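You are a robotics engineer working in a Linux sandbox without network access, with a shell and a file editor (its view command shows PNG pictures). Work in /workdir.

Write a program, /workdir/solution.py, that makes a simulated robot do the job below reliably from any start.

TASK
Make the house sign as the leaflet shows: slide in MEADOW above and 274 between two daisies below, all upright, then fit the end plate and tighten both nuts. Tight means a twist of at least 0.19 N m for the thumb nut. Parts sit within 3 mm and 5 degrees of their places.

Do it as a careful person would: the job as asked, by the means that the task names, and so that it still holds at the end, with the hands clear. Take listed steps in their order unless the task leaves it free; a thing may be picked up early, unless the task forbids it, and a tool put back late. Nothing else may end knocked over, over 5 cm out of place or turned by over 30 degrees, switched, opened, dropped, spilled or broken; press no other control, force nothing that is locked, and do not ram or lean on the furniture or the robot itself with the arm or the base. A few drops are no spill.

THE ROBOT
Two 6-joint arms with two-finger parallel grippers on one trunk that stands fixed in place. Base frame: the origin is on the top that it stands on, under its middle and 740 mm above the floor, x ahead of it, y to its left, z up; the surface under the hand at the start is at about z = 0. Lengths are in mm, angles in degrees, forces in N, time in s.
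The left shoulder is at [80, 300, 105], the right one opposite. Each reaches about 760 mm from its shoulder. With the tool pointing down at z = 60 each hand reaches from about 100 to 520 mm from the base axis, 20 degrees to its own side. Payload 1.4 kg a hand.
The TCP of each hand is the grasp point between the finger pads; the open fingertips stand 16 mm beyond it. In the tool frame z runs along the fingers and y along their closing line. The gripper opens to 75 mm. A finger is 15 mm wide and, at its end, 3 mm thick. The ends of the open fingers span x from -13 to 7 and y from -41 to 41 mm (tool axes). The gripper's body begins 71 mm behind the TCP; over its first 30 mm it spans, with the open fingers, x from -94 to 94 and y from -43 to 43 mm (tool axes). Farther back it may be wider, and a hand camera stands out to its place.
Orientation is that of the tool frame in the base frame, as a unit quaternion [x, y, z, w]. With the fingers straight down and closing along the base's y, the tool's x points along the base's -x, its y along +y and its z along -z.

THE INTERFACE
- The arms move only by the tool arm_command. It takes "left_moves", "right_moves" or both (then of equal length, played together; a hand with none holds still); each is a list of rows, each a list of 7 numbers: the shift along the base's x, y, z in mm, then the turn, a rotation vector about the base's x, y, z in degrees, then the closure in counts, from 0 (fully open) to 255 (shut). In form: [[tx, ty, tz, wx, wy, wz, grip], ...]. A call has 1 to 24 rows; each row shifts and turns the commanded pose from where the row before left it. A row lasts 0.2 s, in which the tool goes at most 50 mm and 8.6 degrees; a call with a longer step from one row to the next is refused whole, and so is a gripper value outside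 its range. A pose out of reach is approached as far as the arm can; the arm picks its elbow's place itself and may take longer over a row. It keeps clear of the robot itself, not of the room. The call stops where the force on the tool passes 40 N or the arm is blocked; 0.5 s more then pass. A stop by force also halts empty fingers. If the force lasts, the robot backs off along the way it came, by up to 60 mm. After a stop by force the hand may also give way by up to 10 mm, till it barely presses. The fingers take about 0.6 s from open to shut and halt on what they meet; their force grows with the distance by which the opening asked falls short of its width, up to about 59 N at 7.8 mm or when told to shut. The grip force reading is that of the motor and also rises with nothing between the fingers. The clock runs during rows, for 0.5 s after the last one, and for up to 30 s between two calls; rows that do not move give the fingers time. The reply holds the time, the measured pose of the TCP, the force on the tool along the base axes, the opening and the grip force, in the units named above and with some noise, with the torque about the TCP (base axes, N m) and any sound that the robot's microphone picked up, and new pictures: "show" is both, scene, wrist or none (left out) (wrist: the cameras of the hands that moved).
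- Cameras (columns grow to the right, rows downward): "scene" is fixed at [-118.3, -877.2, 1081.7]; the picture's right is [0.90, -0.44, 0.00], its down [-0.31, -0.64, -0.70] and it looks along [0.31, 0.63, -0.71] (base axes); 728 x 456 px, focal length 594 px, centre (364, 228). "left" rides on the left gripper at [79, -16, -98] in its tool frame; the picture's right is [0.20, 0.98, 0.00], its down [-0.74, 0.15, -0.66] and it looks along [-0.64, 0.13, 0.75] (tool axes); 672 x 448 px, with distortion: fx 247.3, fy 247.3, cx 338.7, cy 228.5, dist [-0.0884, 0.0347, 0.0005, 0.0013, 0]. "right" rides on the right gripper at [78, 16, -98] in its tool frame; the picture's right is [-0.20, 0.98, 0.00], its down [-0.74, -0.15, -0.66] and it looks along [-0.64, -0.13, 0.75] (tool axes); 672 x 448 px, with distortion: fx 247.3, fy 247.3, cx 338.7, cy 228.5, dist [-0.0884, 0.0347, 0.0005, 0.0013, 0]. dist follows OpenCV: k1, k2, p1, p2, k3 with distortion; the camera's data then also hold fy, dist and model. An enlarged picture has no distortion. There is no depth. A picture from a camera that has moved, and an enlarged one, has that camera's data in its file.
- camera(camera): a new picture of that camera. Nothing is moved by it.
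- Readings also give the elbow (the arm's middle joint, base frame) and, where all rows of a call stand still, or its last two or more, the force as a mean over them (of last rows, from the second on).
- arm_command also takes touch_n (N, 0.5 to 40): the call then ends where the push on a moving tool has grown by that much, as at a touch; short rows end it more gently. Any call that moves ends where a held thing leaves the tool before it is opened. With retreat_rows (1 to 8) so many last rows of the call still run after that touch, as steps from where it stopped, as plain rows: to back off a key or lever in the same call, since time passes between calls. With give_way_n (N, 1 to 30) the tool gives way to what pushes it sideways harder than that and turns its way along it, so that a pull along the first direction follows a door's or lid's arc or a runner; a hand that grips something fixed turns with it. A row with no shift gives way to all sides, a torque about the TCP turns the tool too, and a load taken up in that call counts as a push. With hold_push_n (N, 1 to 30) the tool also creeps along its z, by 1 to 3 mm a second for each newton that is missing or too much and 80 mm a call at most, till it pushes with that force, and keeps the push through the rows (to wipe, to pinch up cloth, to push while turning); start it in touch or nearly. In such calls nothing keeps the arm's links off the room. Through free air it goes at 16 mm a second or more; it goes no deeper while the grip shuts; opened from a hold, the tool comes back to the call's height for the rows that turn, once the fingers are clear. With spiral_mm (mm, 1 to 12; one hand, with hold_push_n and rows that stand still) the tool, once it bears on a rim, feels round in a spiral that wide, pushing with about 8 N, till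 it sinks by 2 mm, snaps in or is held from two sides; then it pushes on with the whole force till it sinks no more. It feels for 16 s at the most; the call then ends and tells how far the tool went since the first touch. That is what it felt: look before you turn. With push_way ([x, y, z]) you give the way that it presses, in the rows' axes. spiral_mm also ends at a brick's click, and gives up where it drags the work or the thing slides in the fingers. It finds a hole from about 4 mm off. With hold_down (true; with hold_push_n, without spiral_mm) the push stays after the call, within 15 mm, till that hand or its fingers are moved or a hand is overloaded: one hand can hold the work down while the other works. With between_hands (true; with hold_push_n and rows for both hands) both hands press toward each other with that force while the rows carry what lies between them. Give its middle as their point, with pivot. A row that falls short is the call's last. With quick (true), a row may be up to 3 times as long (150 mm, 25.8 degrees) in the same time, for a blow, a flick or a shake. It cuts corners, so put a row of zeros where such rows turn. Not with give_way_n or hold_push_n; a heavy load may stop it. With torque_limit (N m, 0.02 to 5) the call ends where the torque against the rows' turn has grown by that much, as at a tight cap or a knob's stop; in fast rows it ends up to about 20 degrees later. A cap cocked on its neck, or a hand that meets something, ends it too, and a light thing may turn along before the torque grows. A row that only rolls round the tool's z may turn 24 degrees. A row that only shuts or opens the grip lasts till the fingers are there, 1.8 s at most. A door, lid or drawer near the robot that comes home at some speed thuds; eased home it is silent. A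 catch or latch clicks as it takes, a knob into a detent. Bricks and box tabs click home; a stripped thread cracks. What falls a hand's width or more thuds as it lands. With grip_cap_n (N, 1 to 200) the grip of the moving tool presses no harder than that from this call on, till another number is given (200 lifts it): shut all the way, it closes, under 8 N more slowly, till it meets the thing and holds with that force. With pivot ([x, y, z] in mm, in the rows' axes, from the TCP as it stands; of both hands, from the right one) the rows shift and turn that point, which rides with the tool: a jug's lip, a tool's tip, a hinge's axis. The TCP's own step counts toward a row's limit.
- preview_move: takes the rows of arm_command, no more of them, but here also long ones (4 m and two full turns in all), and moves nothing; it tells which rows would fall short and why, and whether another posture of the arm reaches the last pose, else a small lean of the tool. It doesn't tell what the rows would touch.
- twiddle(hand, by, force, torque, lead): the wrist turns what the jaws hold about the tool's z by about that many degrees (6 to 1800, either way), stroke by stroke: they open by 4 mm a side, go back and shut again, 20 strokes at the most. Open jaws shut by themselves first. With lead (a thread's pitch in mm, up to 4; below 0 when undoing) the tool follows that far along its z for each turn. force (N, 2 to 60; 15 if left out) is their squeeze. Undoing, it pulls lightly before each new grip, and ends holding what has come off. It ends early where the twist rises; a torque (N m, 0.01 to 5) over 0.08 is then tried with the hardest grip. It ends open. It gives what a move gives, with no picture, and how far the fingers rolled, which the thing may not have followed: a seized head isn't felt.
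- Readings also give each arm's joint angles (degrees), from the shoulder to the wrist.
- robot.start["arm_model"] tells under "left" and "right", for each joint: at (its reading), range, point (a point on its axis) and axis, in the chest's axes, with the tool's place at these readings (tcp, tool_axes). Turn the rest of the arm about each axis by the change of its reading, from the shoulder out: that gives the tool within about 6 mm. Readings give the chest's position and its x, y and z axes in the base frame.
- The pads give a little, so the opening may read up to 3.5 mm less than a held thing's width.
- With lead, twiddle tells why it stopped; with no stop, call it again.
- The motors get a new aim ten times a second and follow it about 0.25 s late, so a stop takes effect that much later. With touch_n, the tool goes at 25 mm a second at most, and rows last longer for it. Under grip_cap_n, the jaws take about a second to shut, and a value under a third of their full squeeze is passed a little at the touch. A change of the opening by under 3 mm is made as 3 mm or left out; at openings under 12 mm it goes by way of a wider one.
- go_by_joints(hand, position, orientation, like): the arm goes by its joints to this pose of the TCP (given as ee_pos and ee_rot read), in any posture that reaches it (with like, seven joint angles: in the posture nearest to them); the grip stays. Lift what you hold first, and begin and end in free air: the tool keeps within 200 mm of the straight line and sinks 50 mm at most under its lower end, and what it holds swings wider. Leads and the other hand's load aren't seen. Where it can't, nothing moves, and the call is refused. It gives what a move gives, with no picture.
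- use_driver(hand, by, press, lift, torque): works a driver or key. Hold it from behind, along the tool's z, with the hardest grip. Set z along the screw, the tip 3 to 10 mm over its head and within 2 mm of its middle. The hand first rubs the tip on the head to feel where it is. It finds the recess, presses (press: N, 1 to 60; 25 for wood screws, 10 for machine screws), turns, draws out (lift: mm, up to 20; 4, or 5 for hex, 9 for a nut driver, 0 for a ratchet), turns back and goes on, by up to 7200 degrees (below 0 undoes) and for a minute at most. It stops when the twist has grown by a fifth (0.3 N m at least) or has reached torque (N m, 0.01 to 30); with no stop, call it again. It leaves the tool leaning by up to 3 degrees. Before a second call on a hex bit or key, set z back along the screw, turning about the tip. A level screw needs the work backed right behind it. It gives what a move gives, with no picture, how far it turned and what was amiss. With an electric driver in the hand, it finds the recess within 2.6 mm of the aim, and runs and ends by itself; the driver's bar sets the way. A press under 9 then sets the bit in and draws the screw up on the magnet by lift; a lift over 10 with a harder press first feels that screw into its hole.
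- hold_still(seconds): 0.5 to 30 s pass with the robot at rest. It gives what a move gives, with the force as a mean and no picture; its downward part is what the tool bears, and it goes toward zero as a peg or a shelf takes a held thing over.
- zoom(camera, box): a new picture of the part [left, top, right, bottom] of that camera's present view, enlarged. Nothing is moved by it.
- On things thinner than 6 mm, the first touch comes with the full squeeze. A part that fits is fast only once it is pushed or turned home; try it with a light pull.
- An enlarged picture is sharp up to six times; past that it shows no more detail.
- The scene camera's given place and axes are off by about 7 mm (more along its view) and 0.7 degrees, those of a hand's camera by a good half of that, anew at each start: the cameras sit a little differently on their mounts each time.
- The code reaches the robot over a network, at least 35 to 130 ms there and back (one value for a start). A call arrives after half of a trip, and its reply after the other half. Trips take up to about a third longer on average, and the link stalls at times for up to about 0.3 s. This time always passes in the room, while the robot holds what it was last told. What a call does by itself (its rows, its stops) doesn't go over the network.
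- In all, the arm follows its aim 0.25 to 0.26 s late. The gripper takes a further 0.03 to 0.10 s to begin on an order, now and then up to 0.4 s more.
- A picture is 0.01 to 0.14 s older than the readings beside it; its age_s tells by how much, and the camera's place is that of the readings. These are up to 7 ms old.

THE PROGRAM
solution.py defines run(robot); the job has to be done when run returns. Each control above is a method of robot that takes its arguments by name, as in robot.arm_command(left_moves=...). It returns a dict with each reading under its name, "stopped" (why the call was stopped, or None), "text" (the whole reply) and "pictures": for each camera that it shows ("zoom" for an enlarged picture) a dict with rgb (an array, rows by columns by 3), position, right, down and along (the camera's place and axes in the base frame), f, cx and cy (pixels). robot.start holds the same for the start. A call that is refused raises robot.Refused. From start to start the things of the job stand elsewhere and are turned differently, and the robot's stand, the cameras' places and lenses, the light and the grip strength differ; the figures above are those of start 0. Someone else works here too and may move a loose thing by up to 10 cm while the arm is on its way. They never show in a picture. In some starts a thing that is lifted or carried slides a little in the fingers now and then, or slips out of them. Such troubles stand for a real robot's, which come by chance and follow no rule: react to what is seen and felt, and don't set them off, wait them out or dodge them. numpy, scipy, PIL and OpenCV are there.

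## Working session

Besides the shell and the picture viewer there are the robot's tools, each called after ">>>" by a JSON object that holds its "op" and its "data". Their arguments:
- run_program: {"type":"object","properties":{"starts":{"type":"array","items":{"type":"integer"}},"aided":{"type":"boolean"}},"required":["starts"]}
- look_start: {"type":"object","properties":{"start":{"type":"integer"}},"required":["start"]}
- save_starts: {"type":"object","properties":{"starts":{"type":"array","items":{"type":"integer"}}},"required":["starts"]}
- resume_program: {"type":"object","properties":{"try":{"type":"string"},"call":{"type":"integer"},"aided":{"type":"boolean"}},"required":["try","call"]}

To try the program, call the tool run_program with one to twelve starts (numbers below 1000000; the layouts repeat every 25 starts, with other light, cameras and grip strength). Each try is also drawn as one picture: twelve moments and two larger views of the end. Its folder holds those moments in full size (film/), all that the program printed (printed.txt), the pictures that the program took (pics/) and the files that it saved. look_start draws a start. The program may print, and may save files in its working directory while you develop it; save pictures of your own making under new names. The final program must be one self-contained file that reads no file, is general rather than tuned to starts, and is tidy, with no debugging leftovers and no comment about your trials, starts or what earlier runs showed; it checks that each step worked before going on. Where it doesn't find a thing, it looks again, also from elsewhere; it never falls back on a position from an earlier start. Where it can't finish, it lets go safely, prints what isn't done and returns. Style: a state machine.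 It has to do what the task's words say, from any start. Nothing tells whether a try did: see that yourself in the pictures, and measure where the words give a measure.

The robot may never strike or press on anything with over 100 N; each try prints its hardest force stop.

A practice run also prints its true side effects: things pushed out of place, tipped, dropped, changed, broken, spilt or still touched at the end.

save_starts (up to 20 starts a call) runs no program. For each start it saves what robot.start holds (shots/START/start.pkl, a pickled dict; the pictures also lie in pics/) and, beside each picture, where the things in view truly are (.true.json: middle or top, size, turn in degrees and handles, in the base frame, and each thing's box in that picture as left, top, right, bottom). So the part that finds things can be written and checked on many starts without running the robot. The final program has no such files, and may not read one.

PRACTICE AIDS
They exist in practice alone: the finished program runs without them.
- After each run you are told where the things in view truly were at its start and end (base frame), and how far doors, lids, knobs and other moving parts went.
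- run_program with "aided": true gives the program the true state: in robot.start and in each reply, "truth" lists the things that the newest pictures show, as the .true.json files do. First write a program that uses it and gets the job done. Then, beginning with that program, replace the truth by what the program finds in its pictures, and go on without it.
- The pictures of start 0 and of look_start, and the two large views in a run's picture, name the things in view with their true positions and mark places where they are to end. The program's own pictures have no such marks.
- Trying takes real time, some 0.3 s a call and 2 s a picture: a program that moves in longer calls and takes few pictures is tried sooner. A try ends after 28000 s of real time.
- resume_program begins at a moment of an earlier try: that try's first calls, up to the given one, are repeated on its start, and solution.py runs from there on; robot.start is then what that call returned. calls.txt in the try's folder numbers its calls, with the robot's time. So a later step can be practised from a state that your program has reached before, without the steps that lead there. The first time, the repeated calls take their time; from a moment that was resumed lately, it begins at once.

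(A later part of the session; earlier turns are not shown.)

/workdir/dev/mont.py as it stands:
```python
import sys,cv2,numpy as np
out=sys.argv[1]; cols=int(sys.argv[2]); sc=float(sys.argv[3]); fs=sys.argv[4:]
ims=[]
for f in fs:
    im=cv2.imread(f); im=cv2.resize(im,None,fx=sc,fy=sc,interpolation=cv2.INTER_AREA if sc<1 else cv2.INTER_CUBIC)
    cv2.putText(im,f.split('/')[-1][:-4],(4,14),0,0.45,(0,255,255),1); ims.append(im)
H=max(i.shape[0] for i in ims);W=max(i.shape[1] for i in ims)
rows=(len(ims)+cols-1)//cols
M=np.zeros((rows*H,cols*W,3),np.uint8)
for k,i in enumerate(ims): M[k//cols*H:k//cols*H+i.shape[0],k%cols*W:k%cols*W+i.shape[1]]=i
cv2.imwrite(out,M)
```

```bash
cd /workdir && cat src/h_work.py src/f_world.py
```

```text
# ---------------------------------------------------------------- moves and measurements that the states share

LOOKOUT = np.array([0, 5, 78, 86, 0, 0.0])
HAND_BOXES = ([0, 0, 360, 240], [312, 0, 672, 240])
LOOSE, HELD, LAID = range(3)


def lookout(arm, azimuth, roll=0):
    """A high posture; its azimuth and roll count away from the other arm."""
    return LOOKOUT + arm.side * np.array([azimuth, 0, 0, 0, 0, roll])


class Worker:
    """The robot at one step of the job, whose thing lies LOOSE, is HELD, or has been LAID in the frame.

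    `seen` is the frame's pose as the working arm last saw it, and `rest` the laid thing's pose in the frame."""

    def __init__(self, robot):
        self.robot, self.world = robot, World(robot)
        self.planner = Planner(self.world)
        self.steps, self.done, self.stage = leaflet_steps(), [], LOOSE
        self.grip = self.aim = self.seen = self.rest = None
        self.misses = 0

    @property
    def step(self):
        return self.steps[0]

    @property
    def arm(self):
        return self.grip.arm

    def load(self, arm, margin=0):
        """Corners of what an arm holds, in its tool frame."""
        holds = self.stage == HELD and arm is self.arm
        return apply(inv(self.grip.hold), SHAPES[self.grip.label].hull(margin)) if holds else NO_LOAD

    def lose(self, T):
        """The step's thing has to be sought, first around a pose."""
        self.stage, self.world.last_seen[self.step.label] = LOOSE, T

    def under_lips(self, T):
        """How far the front corners of the step's thing at a pose reach under the lips; far below 0 where they can't."""
        local = inv(self.world.frame.pose) @ T
        hull = apply(local, SHAPES[self.step.label].hull())
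        front = hull[hull[:, 0].argsort()[:4]]
        in_line = apart(local, shift(0, self.step.laid[1, 3])) < 160 and abs(local[1, 3] - self.step.laid[1, 3]) < 8
        return CHANNEL_END - front[:, 0] - 1000 * (self.step.label not in WIDTHS or not in_line or front[:, 2].max() > LIP_TOP + 2)

    # -- moving

    def go(self, arm, posture, gap=None):
        """Through the air to a posture; fingers that are to narrow do so first, those that are to open last."""
        arm.regain_step()
        gap = arm.gap if gap is None else gap
        if np.abs(posture - arm.q).max() > 1.5:
            if gap < arm.gap - 3:
                arm.want_gap(gap)
            arm.follow(self.planner.way(arm, posture, min(gap, arm.gap), self.load(arm)))
            arm.regain_step()
        if abs(gap - arm.gap) > 4 and not len(self.load(arm)):
            arm.set_gap(gap)

    def travel(self, arm, tool, gap=None):
        """Park the other arm and take this one to a pose in free air."""
        self.aim = None
        for other in self.world.arms:
            if other is not arm:
                self.go(other, self.planner.parks[other])
        self.aim, posture = (arm, tool), arm.solve(tool)
        if np.isnan(posture).any():
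            raise Blocked(f"a pose is beyond the {arm.name} arm's reach")
        self.go(arm, posture, gap)

    def rise(self, arm):
        """Straight up, until the fingertips and their load are clear of all the parts."""
        tool = arm.tool()
        lift = TRAVEL - apply(tool, np.vstack([hand_points(arm.gap), self.load(arm)]))[:, 2].min()
        path = arm.solve(shift(z=np.linspace(0, lift, 6)[1:]) @ tool)
        if lift > 3 and not np.isnan(path).all():
            arm.follow(path[~np.isnan(path[:, 0])], free=False)

    def lower(self, tool, pace):
        """Straight down to a pose, unless something is in the way; the height that is left."""
        arm = self.arm
        for height in np.arange(0, max(arm.miss(tool)[0][2] - 4, 1), 18)[::-1]:
            arm.follow(arm.straight(shift(z=height) @ tool, pace), free=False)
            if arm.miss(tool)[0][2] > height + 5:
                break
        note("lowered", *arm.miss(tool), arm.reply[arm.name + "_wrist_force"])
        return arm.miss(tool)[0][2]

    def pinch(self):
        self.arm.set_gap(0)
        note("gap", self.arm.gap, self.grip.width)
        if not self.grip.holds():
            raise Setback(f"the fingers missed {self.step}")

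    def take_hold(self, tool):
        """Lower the open fingers to a pose around the thing, and shut them."""
        self.arm.settle(shift(z=16) @ tool, within=1.6)
        if self.lower(tool, pace=6) > 2.5 and self.lower(shift(z=-1.5) @ tool, pace=3) > 6.5:
            raise Blocked("the fingers met something on the way down")
        self.pinch()
        self.stage = HELD

    def release(self, stage, by=9):
        self.arm.set_gap(self.grip.width + by)
        self.stage = stage
        self.rise(self.arm)

    def thread_on(self, place):
        """Lower the held thing from a pose on the studs' tips until it has slid onto them, feeling round if it catches."""
        arm, tool = self.arm, place @ self.grip.hold
        arm.settle(shift(z=3) @ tool, within=0.6)
        note("over", *arm.miss(shift(z=3) @ tool))
        for radius in (0, 2, 3.5):
            if radius:
                angles = np.radians(np.linspace(0, 720, 23))
                reach, sway = radius * np.sin(angles / 4) ** 0.3, 8 if self.grip.label == "nut" else 1.2
                path = arm.solve(place @ shift(reach * np.cos(angles), reach * np.sin(angles), -4)
                                 @ turn(2, sway * np.sin(1.5 * angles)) @ self.grip.hold)
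                arm.follow(np.vstack([arm.q, path[~np.isnan(path[:, 0])]]), free=False)
            if self.lower(shift(z=-8) @ tool, pace=2) < 5:
                return
        raise Setback(f"{self.step} does not go onto the studs")

    # -- looking

    def clear_air(self, arm, posture):
        return not self.world.room or self.planner.hazard(arm, posture, OPEN) < 3.5

    def scan(self, arm, bearings):
        """Whole and enlarged views from lookouts at some azimuths and rolls, as far as the air is clear."""
        wide, close = [], []
        for posture in (lookout(arm, *bearing) for bearing in bearings):
            if not self.clear_air(arm, posture):
                break
            self.go(arm, posture, OPEN)
            views = [self.world.look(arm, part).without([apply(arm.tool(), self.load(arm, 5))]) for part in (None, *HAND_BOXES)]
            wide, close = wide + views[:1], close + views[1:]
        self.go(arm, self.planner.parks[arm])
        return wide, close

    def close_up(self, T, margin):
        """An enlarged view of the step's thing at a pose, or at several."""
        return self.world.close_up(self.arm, apply(T, SHAPES[self.step.label].hull(margin)).reshape(-1, 3))

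    def measure_hold(self):
        """Find how the thing now sits in the fingers; the view of it and of what lies below, or None."""
        grip, arm = self.grip, self.arm
        view = self.close_up(arm.tool() @ inv(grip.hold), 30 if grip.label == "nut" else 15)
        fit = fit_held(view, grip.label, grip.hold, arm.mount)
        note("hold", view, [fit], fit and untwist(grip.hold @ arm.mount @ fit.in_camera))
        if fit:
            grip.hold = inv(arm.mount @ fit.in_camera)
            grip.fits_frame &= -0.5 < grip.tips() < grip.level + 4.5 and abs(tilt_of(grip.hold) - 180 + abs(grip.lean)) < 12
            return view

    def measure_frame(self, T):
        """Look at the frame's open end, leaving out the step's thing at the pose T and the nuts that are on."""
        world, frame = self.world, self.world.frame
        view = world.close_up(self.arm, apply(frame.pose, corners(box(40, 170, -90, 90, 0, 45))))
        others = [frame.pose @ step.final for step in self.done if step.label == "nut"]
        view = view.without([apply(place, SHAPES[self.step.label].hull(3)) for place in [T, *others]])
        fit = fit_slab(view, frame.label, inv(view.camera) @ frame.pose, STEADY, thorough=True)
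        note("frame", view, [fit], fit and untwist(inv(frame.pose @ shift(131)) @ fit.pose @ shift(131)))
        if not fit or not frame.matches(fit.pose, 8):
            world.miss(frame)
        if not fit:
            raise Blocked("the frame is not seen where it was")
        self.seen = fit.pose
        world.record(fit, 8)
        world.calibrate(1)

    def line_up(self):
        """Measure the held thing and the frame below it from one pose; the view of the thing."""
        view = self.measure_hold()
        self.grip.tries += 1
        if not view or not self.grip.fits_frame:
            self.grip.fits_frame = False
            raise (Setback if view else Blocked)(f"{self.step} does not sit well in the hand")
        self.measure_frame(self.arm.tool() @ inv(self.grip.hold))
        return view

    def inspect(self, spread, *work):
        """Measure how the thing lies in the frame, with a hand that can also get to the poses `work`."""
        label = self.step.label
        self.grip = self.planner.handler(label, levelled(self.rest), *work)
        self.travel(self.arm, hover(self.world.frame.pose @ levelled(self.rest)) @ self.grip.hold, self.grip.gap)
        self.measure_frame(self.world.frame.pose @ self.rest)
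        view = self.close_up(self.seen @ np.array([self.rest, self.step.laid]), 15)
        if spread is IN_CHANNEL:
            view = view.without(apply(self.seen, corners(box(-106, 106, a - 1, b + 1, LIP_TOP - 3.5, LIP_TOP))) for a, b in LIPS)
            fit = fit_in_channel(view, label, self.seen @ self.rest)
        else:
            spreads = (spread, LYING_FLAT) if spread is ON_STUDS else (spread,)
            fits = filter(None, (fit_known(view, label, self.seen @ self.rest, each) for each in spreads))
            fit = max(fits, key=lambda fit: fit.share, default=None)
        note("inspect", view, [fit], fit and untwist(inv(self.seen) @ fit.pose), self.arm.name, self.grip.lean)
        if not fit:
            self.misses += 1
            if self.misses % 2 == 0:
                self.lose(self.seen @ self.rest)
            raise Blocked(f"{self.step} is not seen in the frame")
        self.rest, self.misses = inv(self.seen) @ fit.pose, 0


# ---------------------------------------------------------------- what is known of the table

SYMMETRY = {"plate": 180, "nut": 0.001}
CELL = 5.0
MAP_X, MAP_Y = np.arange(-150, 850, CELL), np.arange(-900, 900, CELL)


def motions(T):
    """The six small motions of a frame, as rows of shift, spin and a point on the spin's axis."""
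    return np.c_[np.kron(np.eye(2), T[:3, :3].T), np.tile(T[:3, 3], (6, 1))]


def felt_at(T, rows):
    """The twists that such motions give to a pose, as columns."""
    shifts = rows[:, :3] + np.cross(np.radians(rows[:, 3:6]), T[:3, 3] - rows[:, 6:])
    return np.c_[shifts @ T[:3, :3], rows[:, 3:6] @ T[:3, :3]].T


class HandEye:
    """A hand camera at the moment of one picture."""
    UNSTEADY = np.array([1, 1, 1, 0.2, 0.2, 0.2])

    def __init__(self, arm):
        self.owner, self.q, self.terms, self.known_for = arm, arm.q, arm.error_terms(arm.q), None

    def camera(self):
        arm = self.owner
        if self.known_for is not arm.error:
            links = arm.footing() @ arm.chain(self.q + (self.terms * arm.error[:18].reshape(3, 6)).sum(0))
            tool = links[-1] @ twist(arm.error[18:24])
            joints = np.tile([motions(link)[3 + axis] for link, axis in zip(links, JOINT_AXES)], (3, 1))
            joints[:, 3:6] *= self.terms.reshape(18, 1)
            self.motions = np.vstack([joints, motions(tool), motions(shift(*arm.base))])
            self.pose, self.known_for = tool @ arm.mount, arm.error
        return self.pose


class SceneEye:
    """The fixed camera, with the error of its given pose."""
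    UNSTEADY = np.array([1, 1, 3, 0.05, 0.05, 0.05])
    ERROR_MEAN, ERROR_SPREAD = np.zeros(6), np.array([6, 6, 12, 0.6, 0.6, 0.6])

    def __init__(self, picture):
        axes = Rotation.from_matrix(np.c_[picture["right"], picture["down"], picture["along"]]).as_matrix()
        self.given, self.error, self.owner = pose(axes, picture["position"]), np.zeros(6), self
        self.motions = motions(self.given)

    def camera(self):
        return self.given @ twist(self.error)


class Mark:
    """A thing at one place of rest, with the fits that show it there."""

    def __init__(self, label, T):
        self.label, self.pose, self.sightings = label, flat(T[0, 3], T[1, 3], yaw_of(T)), []

    def facing(self, T):
        """Of the poses that look alike, the one nearest to T."""
        period = SYMMETRY.get(self.label, 360)
        return self.pose @ turn(2, period * np.round((yaw_of(T) - yaw_of(self.pose)) / period))

    def matches(self, T, within):
        return apart(self.pose, T) < within and abs(wrap(yaw_of(T) - yaw_of(self.facing(T)))) < 3 + within / 4

    def add(self, fit):
        wobble = felt_at(fit.pose, motions(fit.eye.camera())) * fit.eye.UNSTEADY
        floor = np.array([0.3, 0.3, 0.3 + 0.004 * length(fit.in_camera[:3, 3]), 0.3, 0.3, 0.1])
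        spread = inv(fit.information + 1e-4 * np.eye(6)) + wobble @ wobble.T + np.diag(floor ** 2)
        self.sightings = self.sightings[:20] + self.sightings[20:][-50:] + [(fit, inv(spread))]


class Perch(Mark):
    """A thing that lies on top of something or leans on it; it is of no use for the calibration."""

    def __init__(self, label, T):
        super().__init__(label, T)
        self.pose = T

    def add(self, fit):
        self.pose = fit.pose


def calibrate(owners, marks, rounds):
    """Adjust the errors of the arms and of the scene camera, and the marks, until all sightings agree."""
    edges = np.cumsum([0] + [len(owner.error) for owner in owners])
    parts, n = {owner: slice(a, b) for owner, a, b in zip(owners, edges, edges[1:])}, edges[-1]
    stiffness = np.concatenate([owner.ERROR_SPREAD for owner in owners]) ** -2.0
    for _ in range(rounds):
        A, followers = np.diag(stiffness), []
        b = stiffness * np.concatenate([owner.ERROR_MEAN - owner.error for owner in owners])
        for mark in marks:
            N, g = np.diag(np.r_[np.zeros(n), [1e-6] * 3]), np.zeros(n + 3)
            for fit, weight in mark.sightings:
                eye, seen = fit.eye, fit.pose
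                T = mark.facing(seen)
                residual, J = untwist(inv(T) @ seen), np.zeros((6, n + 3))
                J[:, parts[eye.owner]] = felt_at(T, eye.motions)
                J[:2, n:n + 2], J[5, n + 2] = -T[:2, :2].T, -1
                weighted = J.T @ weight / (1 + residual @ weight @ residual / 12)
                N, g = N + weighted @ J, g - weighted @ residual
            K = np.linalg.solve(N[n:, n:], np.c_[N[n:, :n], g[n:]])
            A, b = A + N[:n, :n] - N[:n, n:] @ K[:, :n], b + g[:n] - N[:n, n:] @ K[:, n]
            followers.append(K)
        step = np.linalg.solve(A, b)
        for owner in owners:
            owner.error = owner.error + step[parts[owner]]
        for mark, K in zip(marks, followers):
            dx, dy, dyaw = K[:, n] - K[:, :n] @ step
            mark.pose = shift(dx, dy) @ mark.pose @ turn(2, dyaw)


def disc(radius):
    size = 2 * round(radius / CELL) + 1
    return cv2.getStructuringElement(cv2.MORPH_ELLIPSE, (size, size))


def distance_to(mask):
    return CELL * cv2.distanceTransform(np.uint8(~mask), cv2.DIST_L2, cv2.DIST_MASK_PRECISE)


def cells(points):
    """Map indices of points."""
    return tuple(np.clip(np.round((points[..., k] - axis[0]) / CELL), 0, len(axis) - 1).astype(int)
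                 for k, axis in enumerate((MAP_X, MAP_Y)))


def footprint(T, half):
    local = (np.dstack(np.meshgrid(MAP_X, MAP_Y, indexing="ij")) - T[:2, 3]) @ levelled(T)[:2, :2]
    return (np.abs(local) < half).all(-1)


def mosaic(views, bare):
    """The table from above with colours counted from those of the `bare` cells, and where it is wood."""
    looks, wood = np.zeros((2, *bare.shape), np.float32)
    total = np.zeros((*bare.shape, 3), np.float32)
    for view in views:
        colour, seen = view.plan(inv(view.camera), MAP_X, MAP_Y)
        slant = np.hypot(MAP_X[:, None] - view.camera[0, 3], MAP_Y - view.camera[1, 3]) / view.camera[2, 3]
        seen &= slant < 2.4
        if (seen & bare).sum() > 150:
            colour[..., 2] += colour[..., 1] / 2
            colour -= np.median(colour[seen & bare], 0)
            weight = seen * (1 + slant ** 2) ** -1.5
            looks += weight
            total += weight[..., None] * np.clip(colour, -0.6, 0.6)
            wood += weight * ((np.abs(colour[..., 2] - 0.05) < 0.125) & (np.abs(colour[..., 0] + 0.12) < 0.58))
    plan = Plan(total / np.maximum(looks, 1e-6)[..., None], looks > 0, MAP_X, MAP_Y)
    return plan, cv2.medianBlur(np.uint8(wood > 0.35 * looks), 3) > 0


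def morph(mask, operation, radius):
    return cv2.morphologyEx(np.uint8(mask), operation, disc(radius)) > 0


def larger(mask, area):
    """The connected parts of a mask that cover more than an area."""
    _, parts, sizes, _ = cv2.connectedComponentsWithStats(np.uint8(mask))
    return mask & (sizes[parts, cv2.CC_STAT_AREA] * CELL ** 2 > area)


class Room:
    """Where the table is bare, and how high all that is not part of the job may stand.

    `heights` rise wherever no table is seen; `boards` holds the light things that lean away from the parts."""

    def __init__(self, plan, wood, world):
        arms, marks, things = world.arms, world.marks, world.covered(14)
        chest = np.mean([arm.base for arm in arms], 0)
        feet = np.any([footprint(shift(*place), half) for place, half in
                       [(chest, (70, 60))] + [(arm.footing()[:3, 3] + arm.base, (50, 110)) for arm in arms]], 0)
        stand = footprint(shift(chest[0] - 30, chest[1]), (110, 330)) | feet
        parts = cv2.connectedComponents(np.uint8(morph(wood | things, cv2.MORPH_OPEN, 12)))[1]
        table = np.isin(parts, parts[things]) & (parts > 0)
        tall = morph(larger(~table & ~stand, 12000), cv2.MORPH_CLOSE, 30) & ~things & ~stand
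        depth = distance_to(~tall) - distance_to(tall)
        self.heights = np.maximum(np.minimum(3 * (depth + 30), 12 * (depth + 6)), 10 * (~table & ~stand))
        among = np.zeros(wood.shape, np.uint8)
        places = np.c_[cells(np.array([mark.pose[:2, 3] for mark in marks]))[::-1]]
        cv2.fillConvexPoly(among, cv2.convexHull(places.astype(np.int32)), 1)
        self.table, self.afar = table, distance_to(among > 0)
        self.bare = table & ~feet & (self.heights < 1) & (self.afar < 45)
        light = plan.seen & (cv2.GaussianBlur(plan.colour[..., 0], (0, 0), 3) > -0.45)
        self.boards = self.slopes(tall, morph(larger(morph(tall & light, cv2.MORPH_OPEN, 30), 30000), cv2.MORPH_CLOSE, 80))

    def slopes(self, tall, light):
        """Heights that rise away from the parts over all that is broad and light and has table in front of it."""
        mask = tall & light
        edges = np.dstack(np.gradient(cv2.GaussianBlur(np.float32(mask), (0, 0), 4)))
        away = max(turn(2, np.arange(0, 360, 5))[:, :2, 0],
                   key=lambda way: (np.maximum(edges @ way, 0) ** 8 * np.exp(-self.afar / 80)).sum())
        steps = np.arange(1, 30)[:, None] * away
        fronted = np.any([ndimage.shift(self.table, 3 * step, order=0) for step in steps], 0)
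        mask = tall & morph(morph(mask & fronted, cv2.MORPH_OPEN, 40), cv2.MORPH_DILATE, 20)
        behind, heights = mask, 15.0 * mask
        for step in steps:
            behind = behind & ndimage.shift(mask, step, order=0, mode="nearest")
            heights += 2.1 * CELL * behind
        return cv2.dilate(heights, disc(10))

    def intrusion(self, points):
        """Mean depth of points (..., n, 3) under the heights."""
        return np.clip(self.heights[cells(points)] - np.maximum(points[..., 2], 0), 0, 200).mean(-1)

    def collision(self, points):
        """Greatest depth of points (..., n, 3) in the boards."""
        return np.maximum(self.boards[cells(points)] - np.maximum(points[..., 2], 0), 0).max(-1)


class World:
    """The arms, the cameras, and the marks of all things that have been found."""

    def __init__(self, robot):
        self.robot, self.arms = robot, [Arm(robot, "left"), Arm(robot, "right")]
        self.scene = SceneEye(robot.start["pictures"]["scene"])
        self.marks, self.former, self.last_seen = [], [], {}
        self.frame_label, self.room, self.plain_wood = "frame", None, None
        self.lenses = {arm: View(robot.start["pictures"][arm.name], None) for arm in self.arms}

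    def look(self, arm=None, box=None):
        """A new view of a hand camera or of the scene camera, whole or a box of it enlarged."""
        name = arm.name if arm else "scene"
        reply = self.robot.camera(camera=name) if box is None else self.robot.zoom(camera=name, box=box)
        picture = reply["pictures"][name if box is None else "zoom"]
        if not arm:
            return View(picture, self.scene)
        view = View(picture, HandEye(arm))
        hide_hand(view, arm.mount, arm.gap)
        return view

    def look_around(self, arm, label, place):
        """Fits of the things of a kind around a place, on the table or on others, but not as pictures on a leaflet."""
        is_frame = label == self.frame_label
        for x, y, reach in [(0, 0, 140 + length(SHAPES[label].half)), *grid((-60, 60), (-60, 60), [90])]:
            middle = place + (x, y)
            view = self.close_up(arm, apply(shift(*middle), corners(box(-reach, reach, -reach, reach, 0, 20))))
            for base in (0,) if is_frame else (0, 18):
                fits = find(view, label, middle, reach, LEVEL if is_frame else ASKEW, base)
                note("around", view, fits, *[f"{fit.label} {fit.pose[:3, 3]}" for fit in fits])
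                for fit in sorted(fits, key=lambda fit: -fit.share):
                    height = self.room.heights[cells(fit.pose[:3, 3])]
                    if fit.label == label and (height < 70 or fit.share > 0.92) and (label in WIDTHS or fit.share > 0.8):
                        yield fit
                    elif fit.label == "standing nut" and height < 70 and not inside(self.frame, fit.pose, 0):
                        yield fit
                    elif fit.label == "upturned nut" and height < 70:
                        yield fit

    def find_mount(self, arm, wide, close):
        """Find the camera's place on the hand from views of the open fingers, and mask them anew."""
        for view in wide + close:
            view.free[:] = 1
        nominal = nominal_mount(arm.side)
        mounts = [untwist(inv(nominal) @ T) for T in (find_mount(view, arm.side) for view in wide) if T is not None]
        if not mounts:
            raise Setback(f"the {arm.name} camera does not show its fingers")
        arm.mount, arm.error = nominal @ twist(np.median(mounts, 0)), arm.error.copy()
        for view in wide + close:
            hide_hand(view, arm.mount, OPEN)

    def close_up(self, arm, points):
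        """An enlarged view that holds some points, as far as the camera sees them."""
        lens = self.lenses[arm]
        uv = np.clip(lens.pixels(apply(inv(arm.tool() @ arm.mount), points)), 0, lens.size)
        half = np.clip((np.ptp(uv, axis=0) / lens.size).max(), 0.2, 0.9) * lens.size / 2
        middle = np.clip((uv.min(0) + uv.max(0)) / 2, half, lens.size - half)
        return self.look(arm, np.round(np.r_[middle - half, middle + half]).astype(int).tolist())

    @property
    def frame(self):
        return self.all(self.frame_label)[0]

    def all(self, label):
        return sorted((mark for mark in self.marks if mark.label == label), key=lambda mark: -len(mark.sightings))

    def record(self, fit, within):
        """Add a fit to the mark that it matches, or else to a new one."""
        mark = next((mark for mark in self.all(fit.label) if mark.matches(fit.pose, within)), None)
        if mark is None:
            mark = Mark(fit.label, fit.pose)
            self.marks.append(mark)
        mark.add(fit)
        return mark

    def record_close(self, fit):
        """Record a fit that was made from near enough to tell whether the thing lies flat on the table."""
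        if fit.pose[2, 3] > 6 or tilt_of(fit.pose) > 7:
            self.marks.append(Perch(fit.label, fit.pose))
        else:
            self.record(fit, 20)

    def retire(self, mark):
        """The thing has left this place; its sightings still serve the calibration."""
        if mark in self.marks:
            self.marks.remove(mark)
            self.former += [mark] * (len(mark.sightings) > 1)

    def miss(self, mark):
        """The thing has to be sought, first around its mark."""
        self.retire(mark)
        self.last_seen[mark.label] = mark.pose

    def close_frame(self):
        """From now on the frame is known with its end plate."""
        frame = self.frame
        self.frame_label = frame.label = "closed frame"

    def calibrate(self, rounds=2):
        calibrate([*self.arms, self.scene], [mark for mark in self.marks + self.former if mark.sightings], rounds)

    def take_in_tiles(self, views):
        """Find the tiles in views, calibrating as they come, and sort the fits anew at the end."""
        for view in views:
            for fit in find(view, "M", view.camera[:2, 3], 2.4 * view.camera[2, 3], ROUGH):
                self.record(fit, 50)
            self.calibrate()
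        fits = [fit for mark in self.marks if mark.label in WIDTHS for fit, _ in mark.sightings]
        self.marks = [mark for mark in self.marks if mark.label not in WIDTHS]
        for fit in sorted(fits, key=lambda fit: length(fit.in_camera[:3, 3])):
            if all(mark.matches(fit.pose, 35) for mark in self.marks if apart(mark.pose, fit.pose) < 35):
                self.record(fit, 35)
        self.calibrate(4)

    def covered(self, margin):
        return np.any([footprint(mark.pose, SHAPES[mark.label].half + margin) for mark in self.marks], 0)

    def take_in_others(self, views, labels):
        """Mark the places that views best bear out as a frame, a plate or a nut; their mosaic, and where it is wood."""
        plan, wood = mosaic(views, self.plain_wood)
        for label in labels:
            missing = (2 if label == "nut" else 1) - len(self.all(label))
            too_far = distance_to(morph(wood, cv2.MORPH_OPEN, 12)) > SHAPES[label].half.min() + 20
            if label in self.last_seen:
                too_far |= ~footprint(self.last_seen[label], SHAPES[label].half + 130)
            places = plan.without(self.covered(3) | too_far).spot(label) if missing > 0 else []
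            table = [[fit_thing(view, label, place, LEVEL) for place in places] for view in views]
            borne = [list(filter(None, fits)) for fits in zip(*table) if any(fit and fit.share > 0.82 for fit in fits)]
            for fits in sorted(borne, key=lambda fits: -sum(fit.share - 0.6 for fit in fits))[:missing]:
                mark = Mark(label, max(fits, key=lambda fit: fit.count).pose)
                self.marks.append(mark)
                for fit in fits:
                    if mark.matches(fit.pose, 20):
                        mark.add(fit)
            self.calibrate()
        return plan, wood

    def draw_map(self, views, labels):
        """From a mosaic of views, find the things that are no tiles, and the room."""
        tiles = [mark for mark in self.marks if mark.label in WIDTHS]
        if not tiles:
            raise Setback("no tile has been found")
        near, on = (np.any([footprint(tile.pose, reach) for tile in tiles], 0) for reach in (70, 40))
        self.plain_wood = near & ~on
        self.room = Room(*self.take_in_others(views, labels), self)


def inside(mark, T, margin):
    """Whether a pose lies over a thing's footprint."""
    return (np.abs((inv(levelled(mark.pose)) @ T)[..., :2, 3]) < SHAPES[mark.label].half + margin).all(-1)
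```

```bash
cd /workdir && ls runs/044_start128/dbg | grep -E "v11[1-7]|v12[1-2]" ; cd dev && python mont.py /tmp/m.jpg 3 0.7 $(ls ../runs/044_start128/dbg/* | grep -E "v11[1267]|v12[12]")
```

```text
v111_hold.jpg
v112_frame.jpg
v113_hold.jpg
v114_measure.jpg
v115_hold.jpg
v116_frame.jpg
v117_stud.jpg
v121_frame.jpg
v122_inspect.jpg
```

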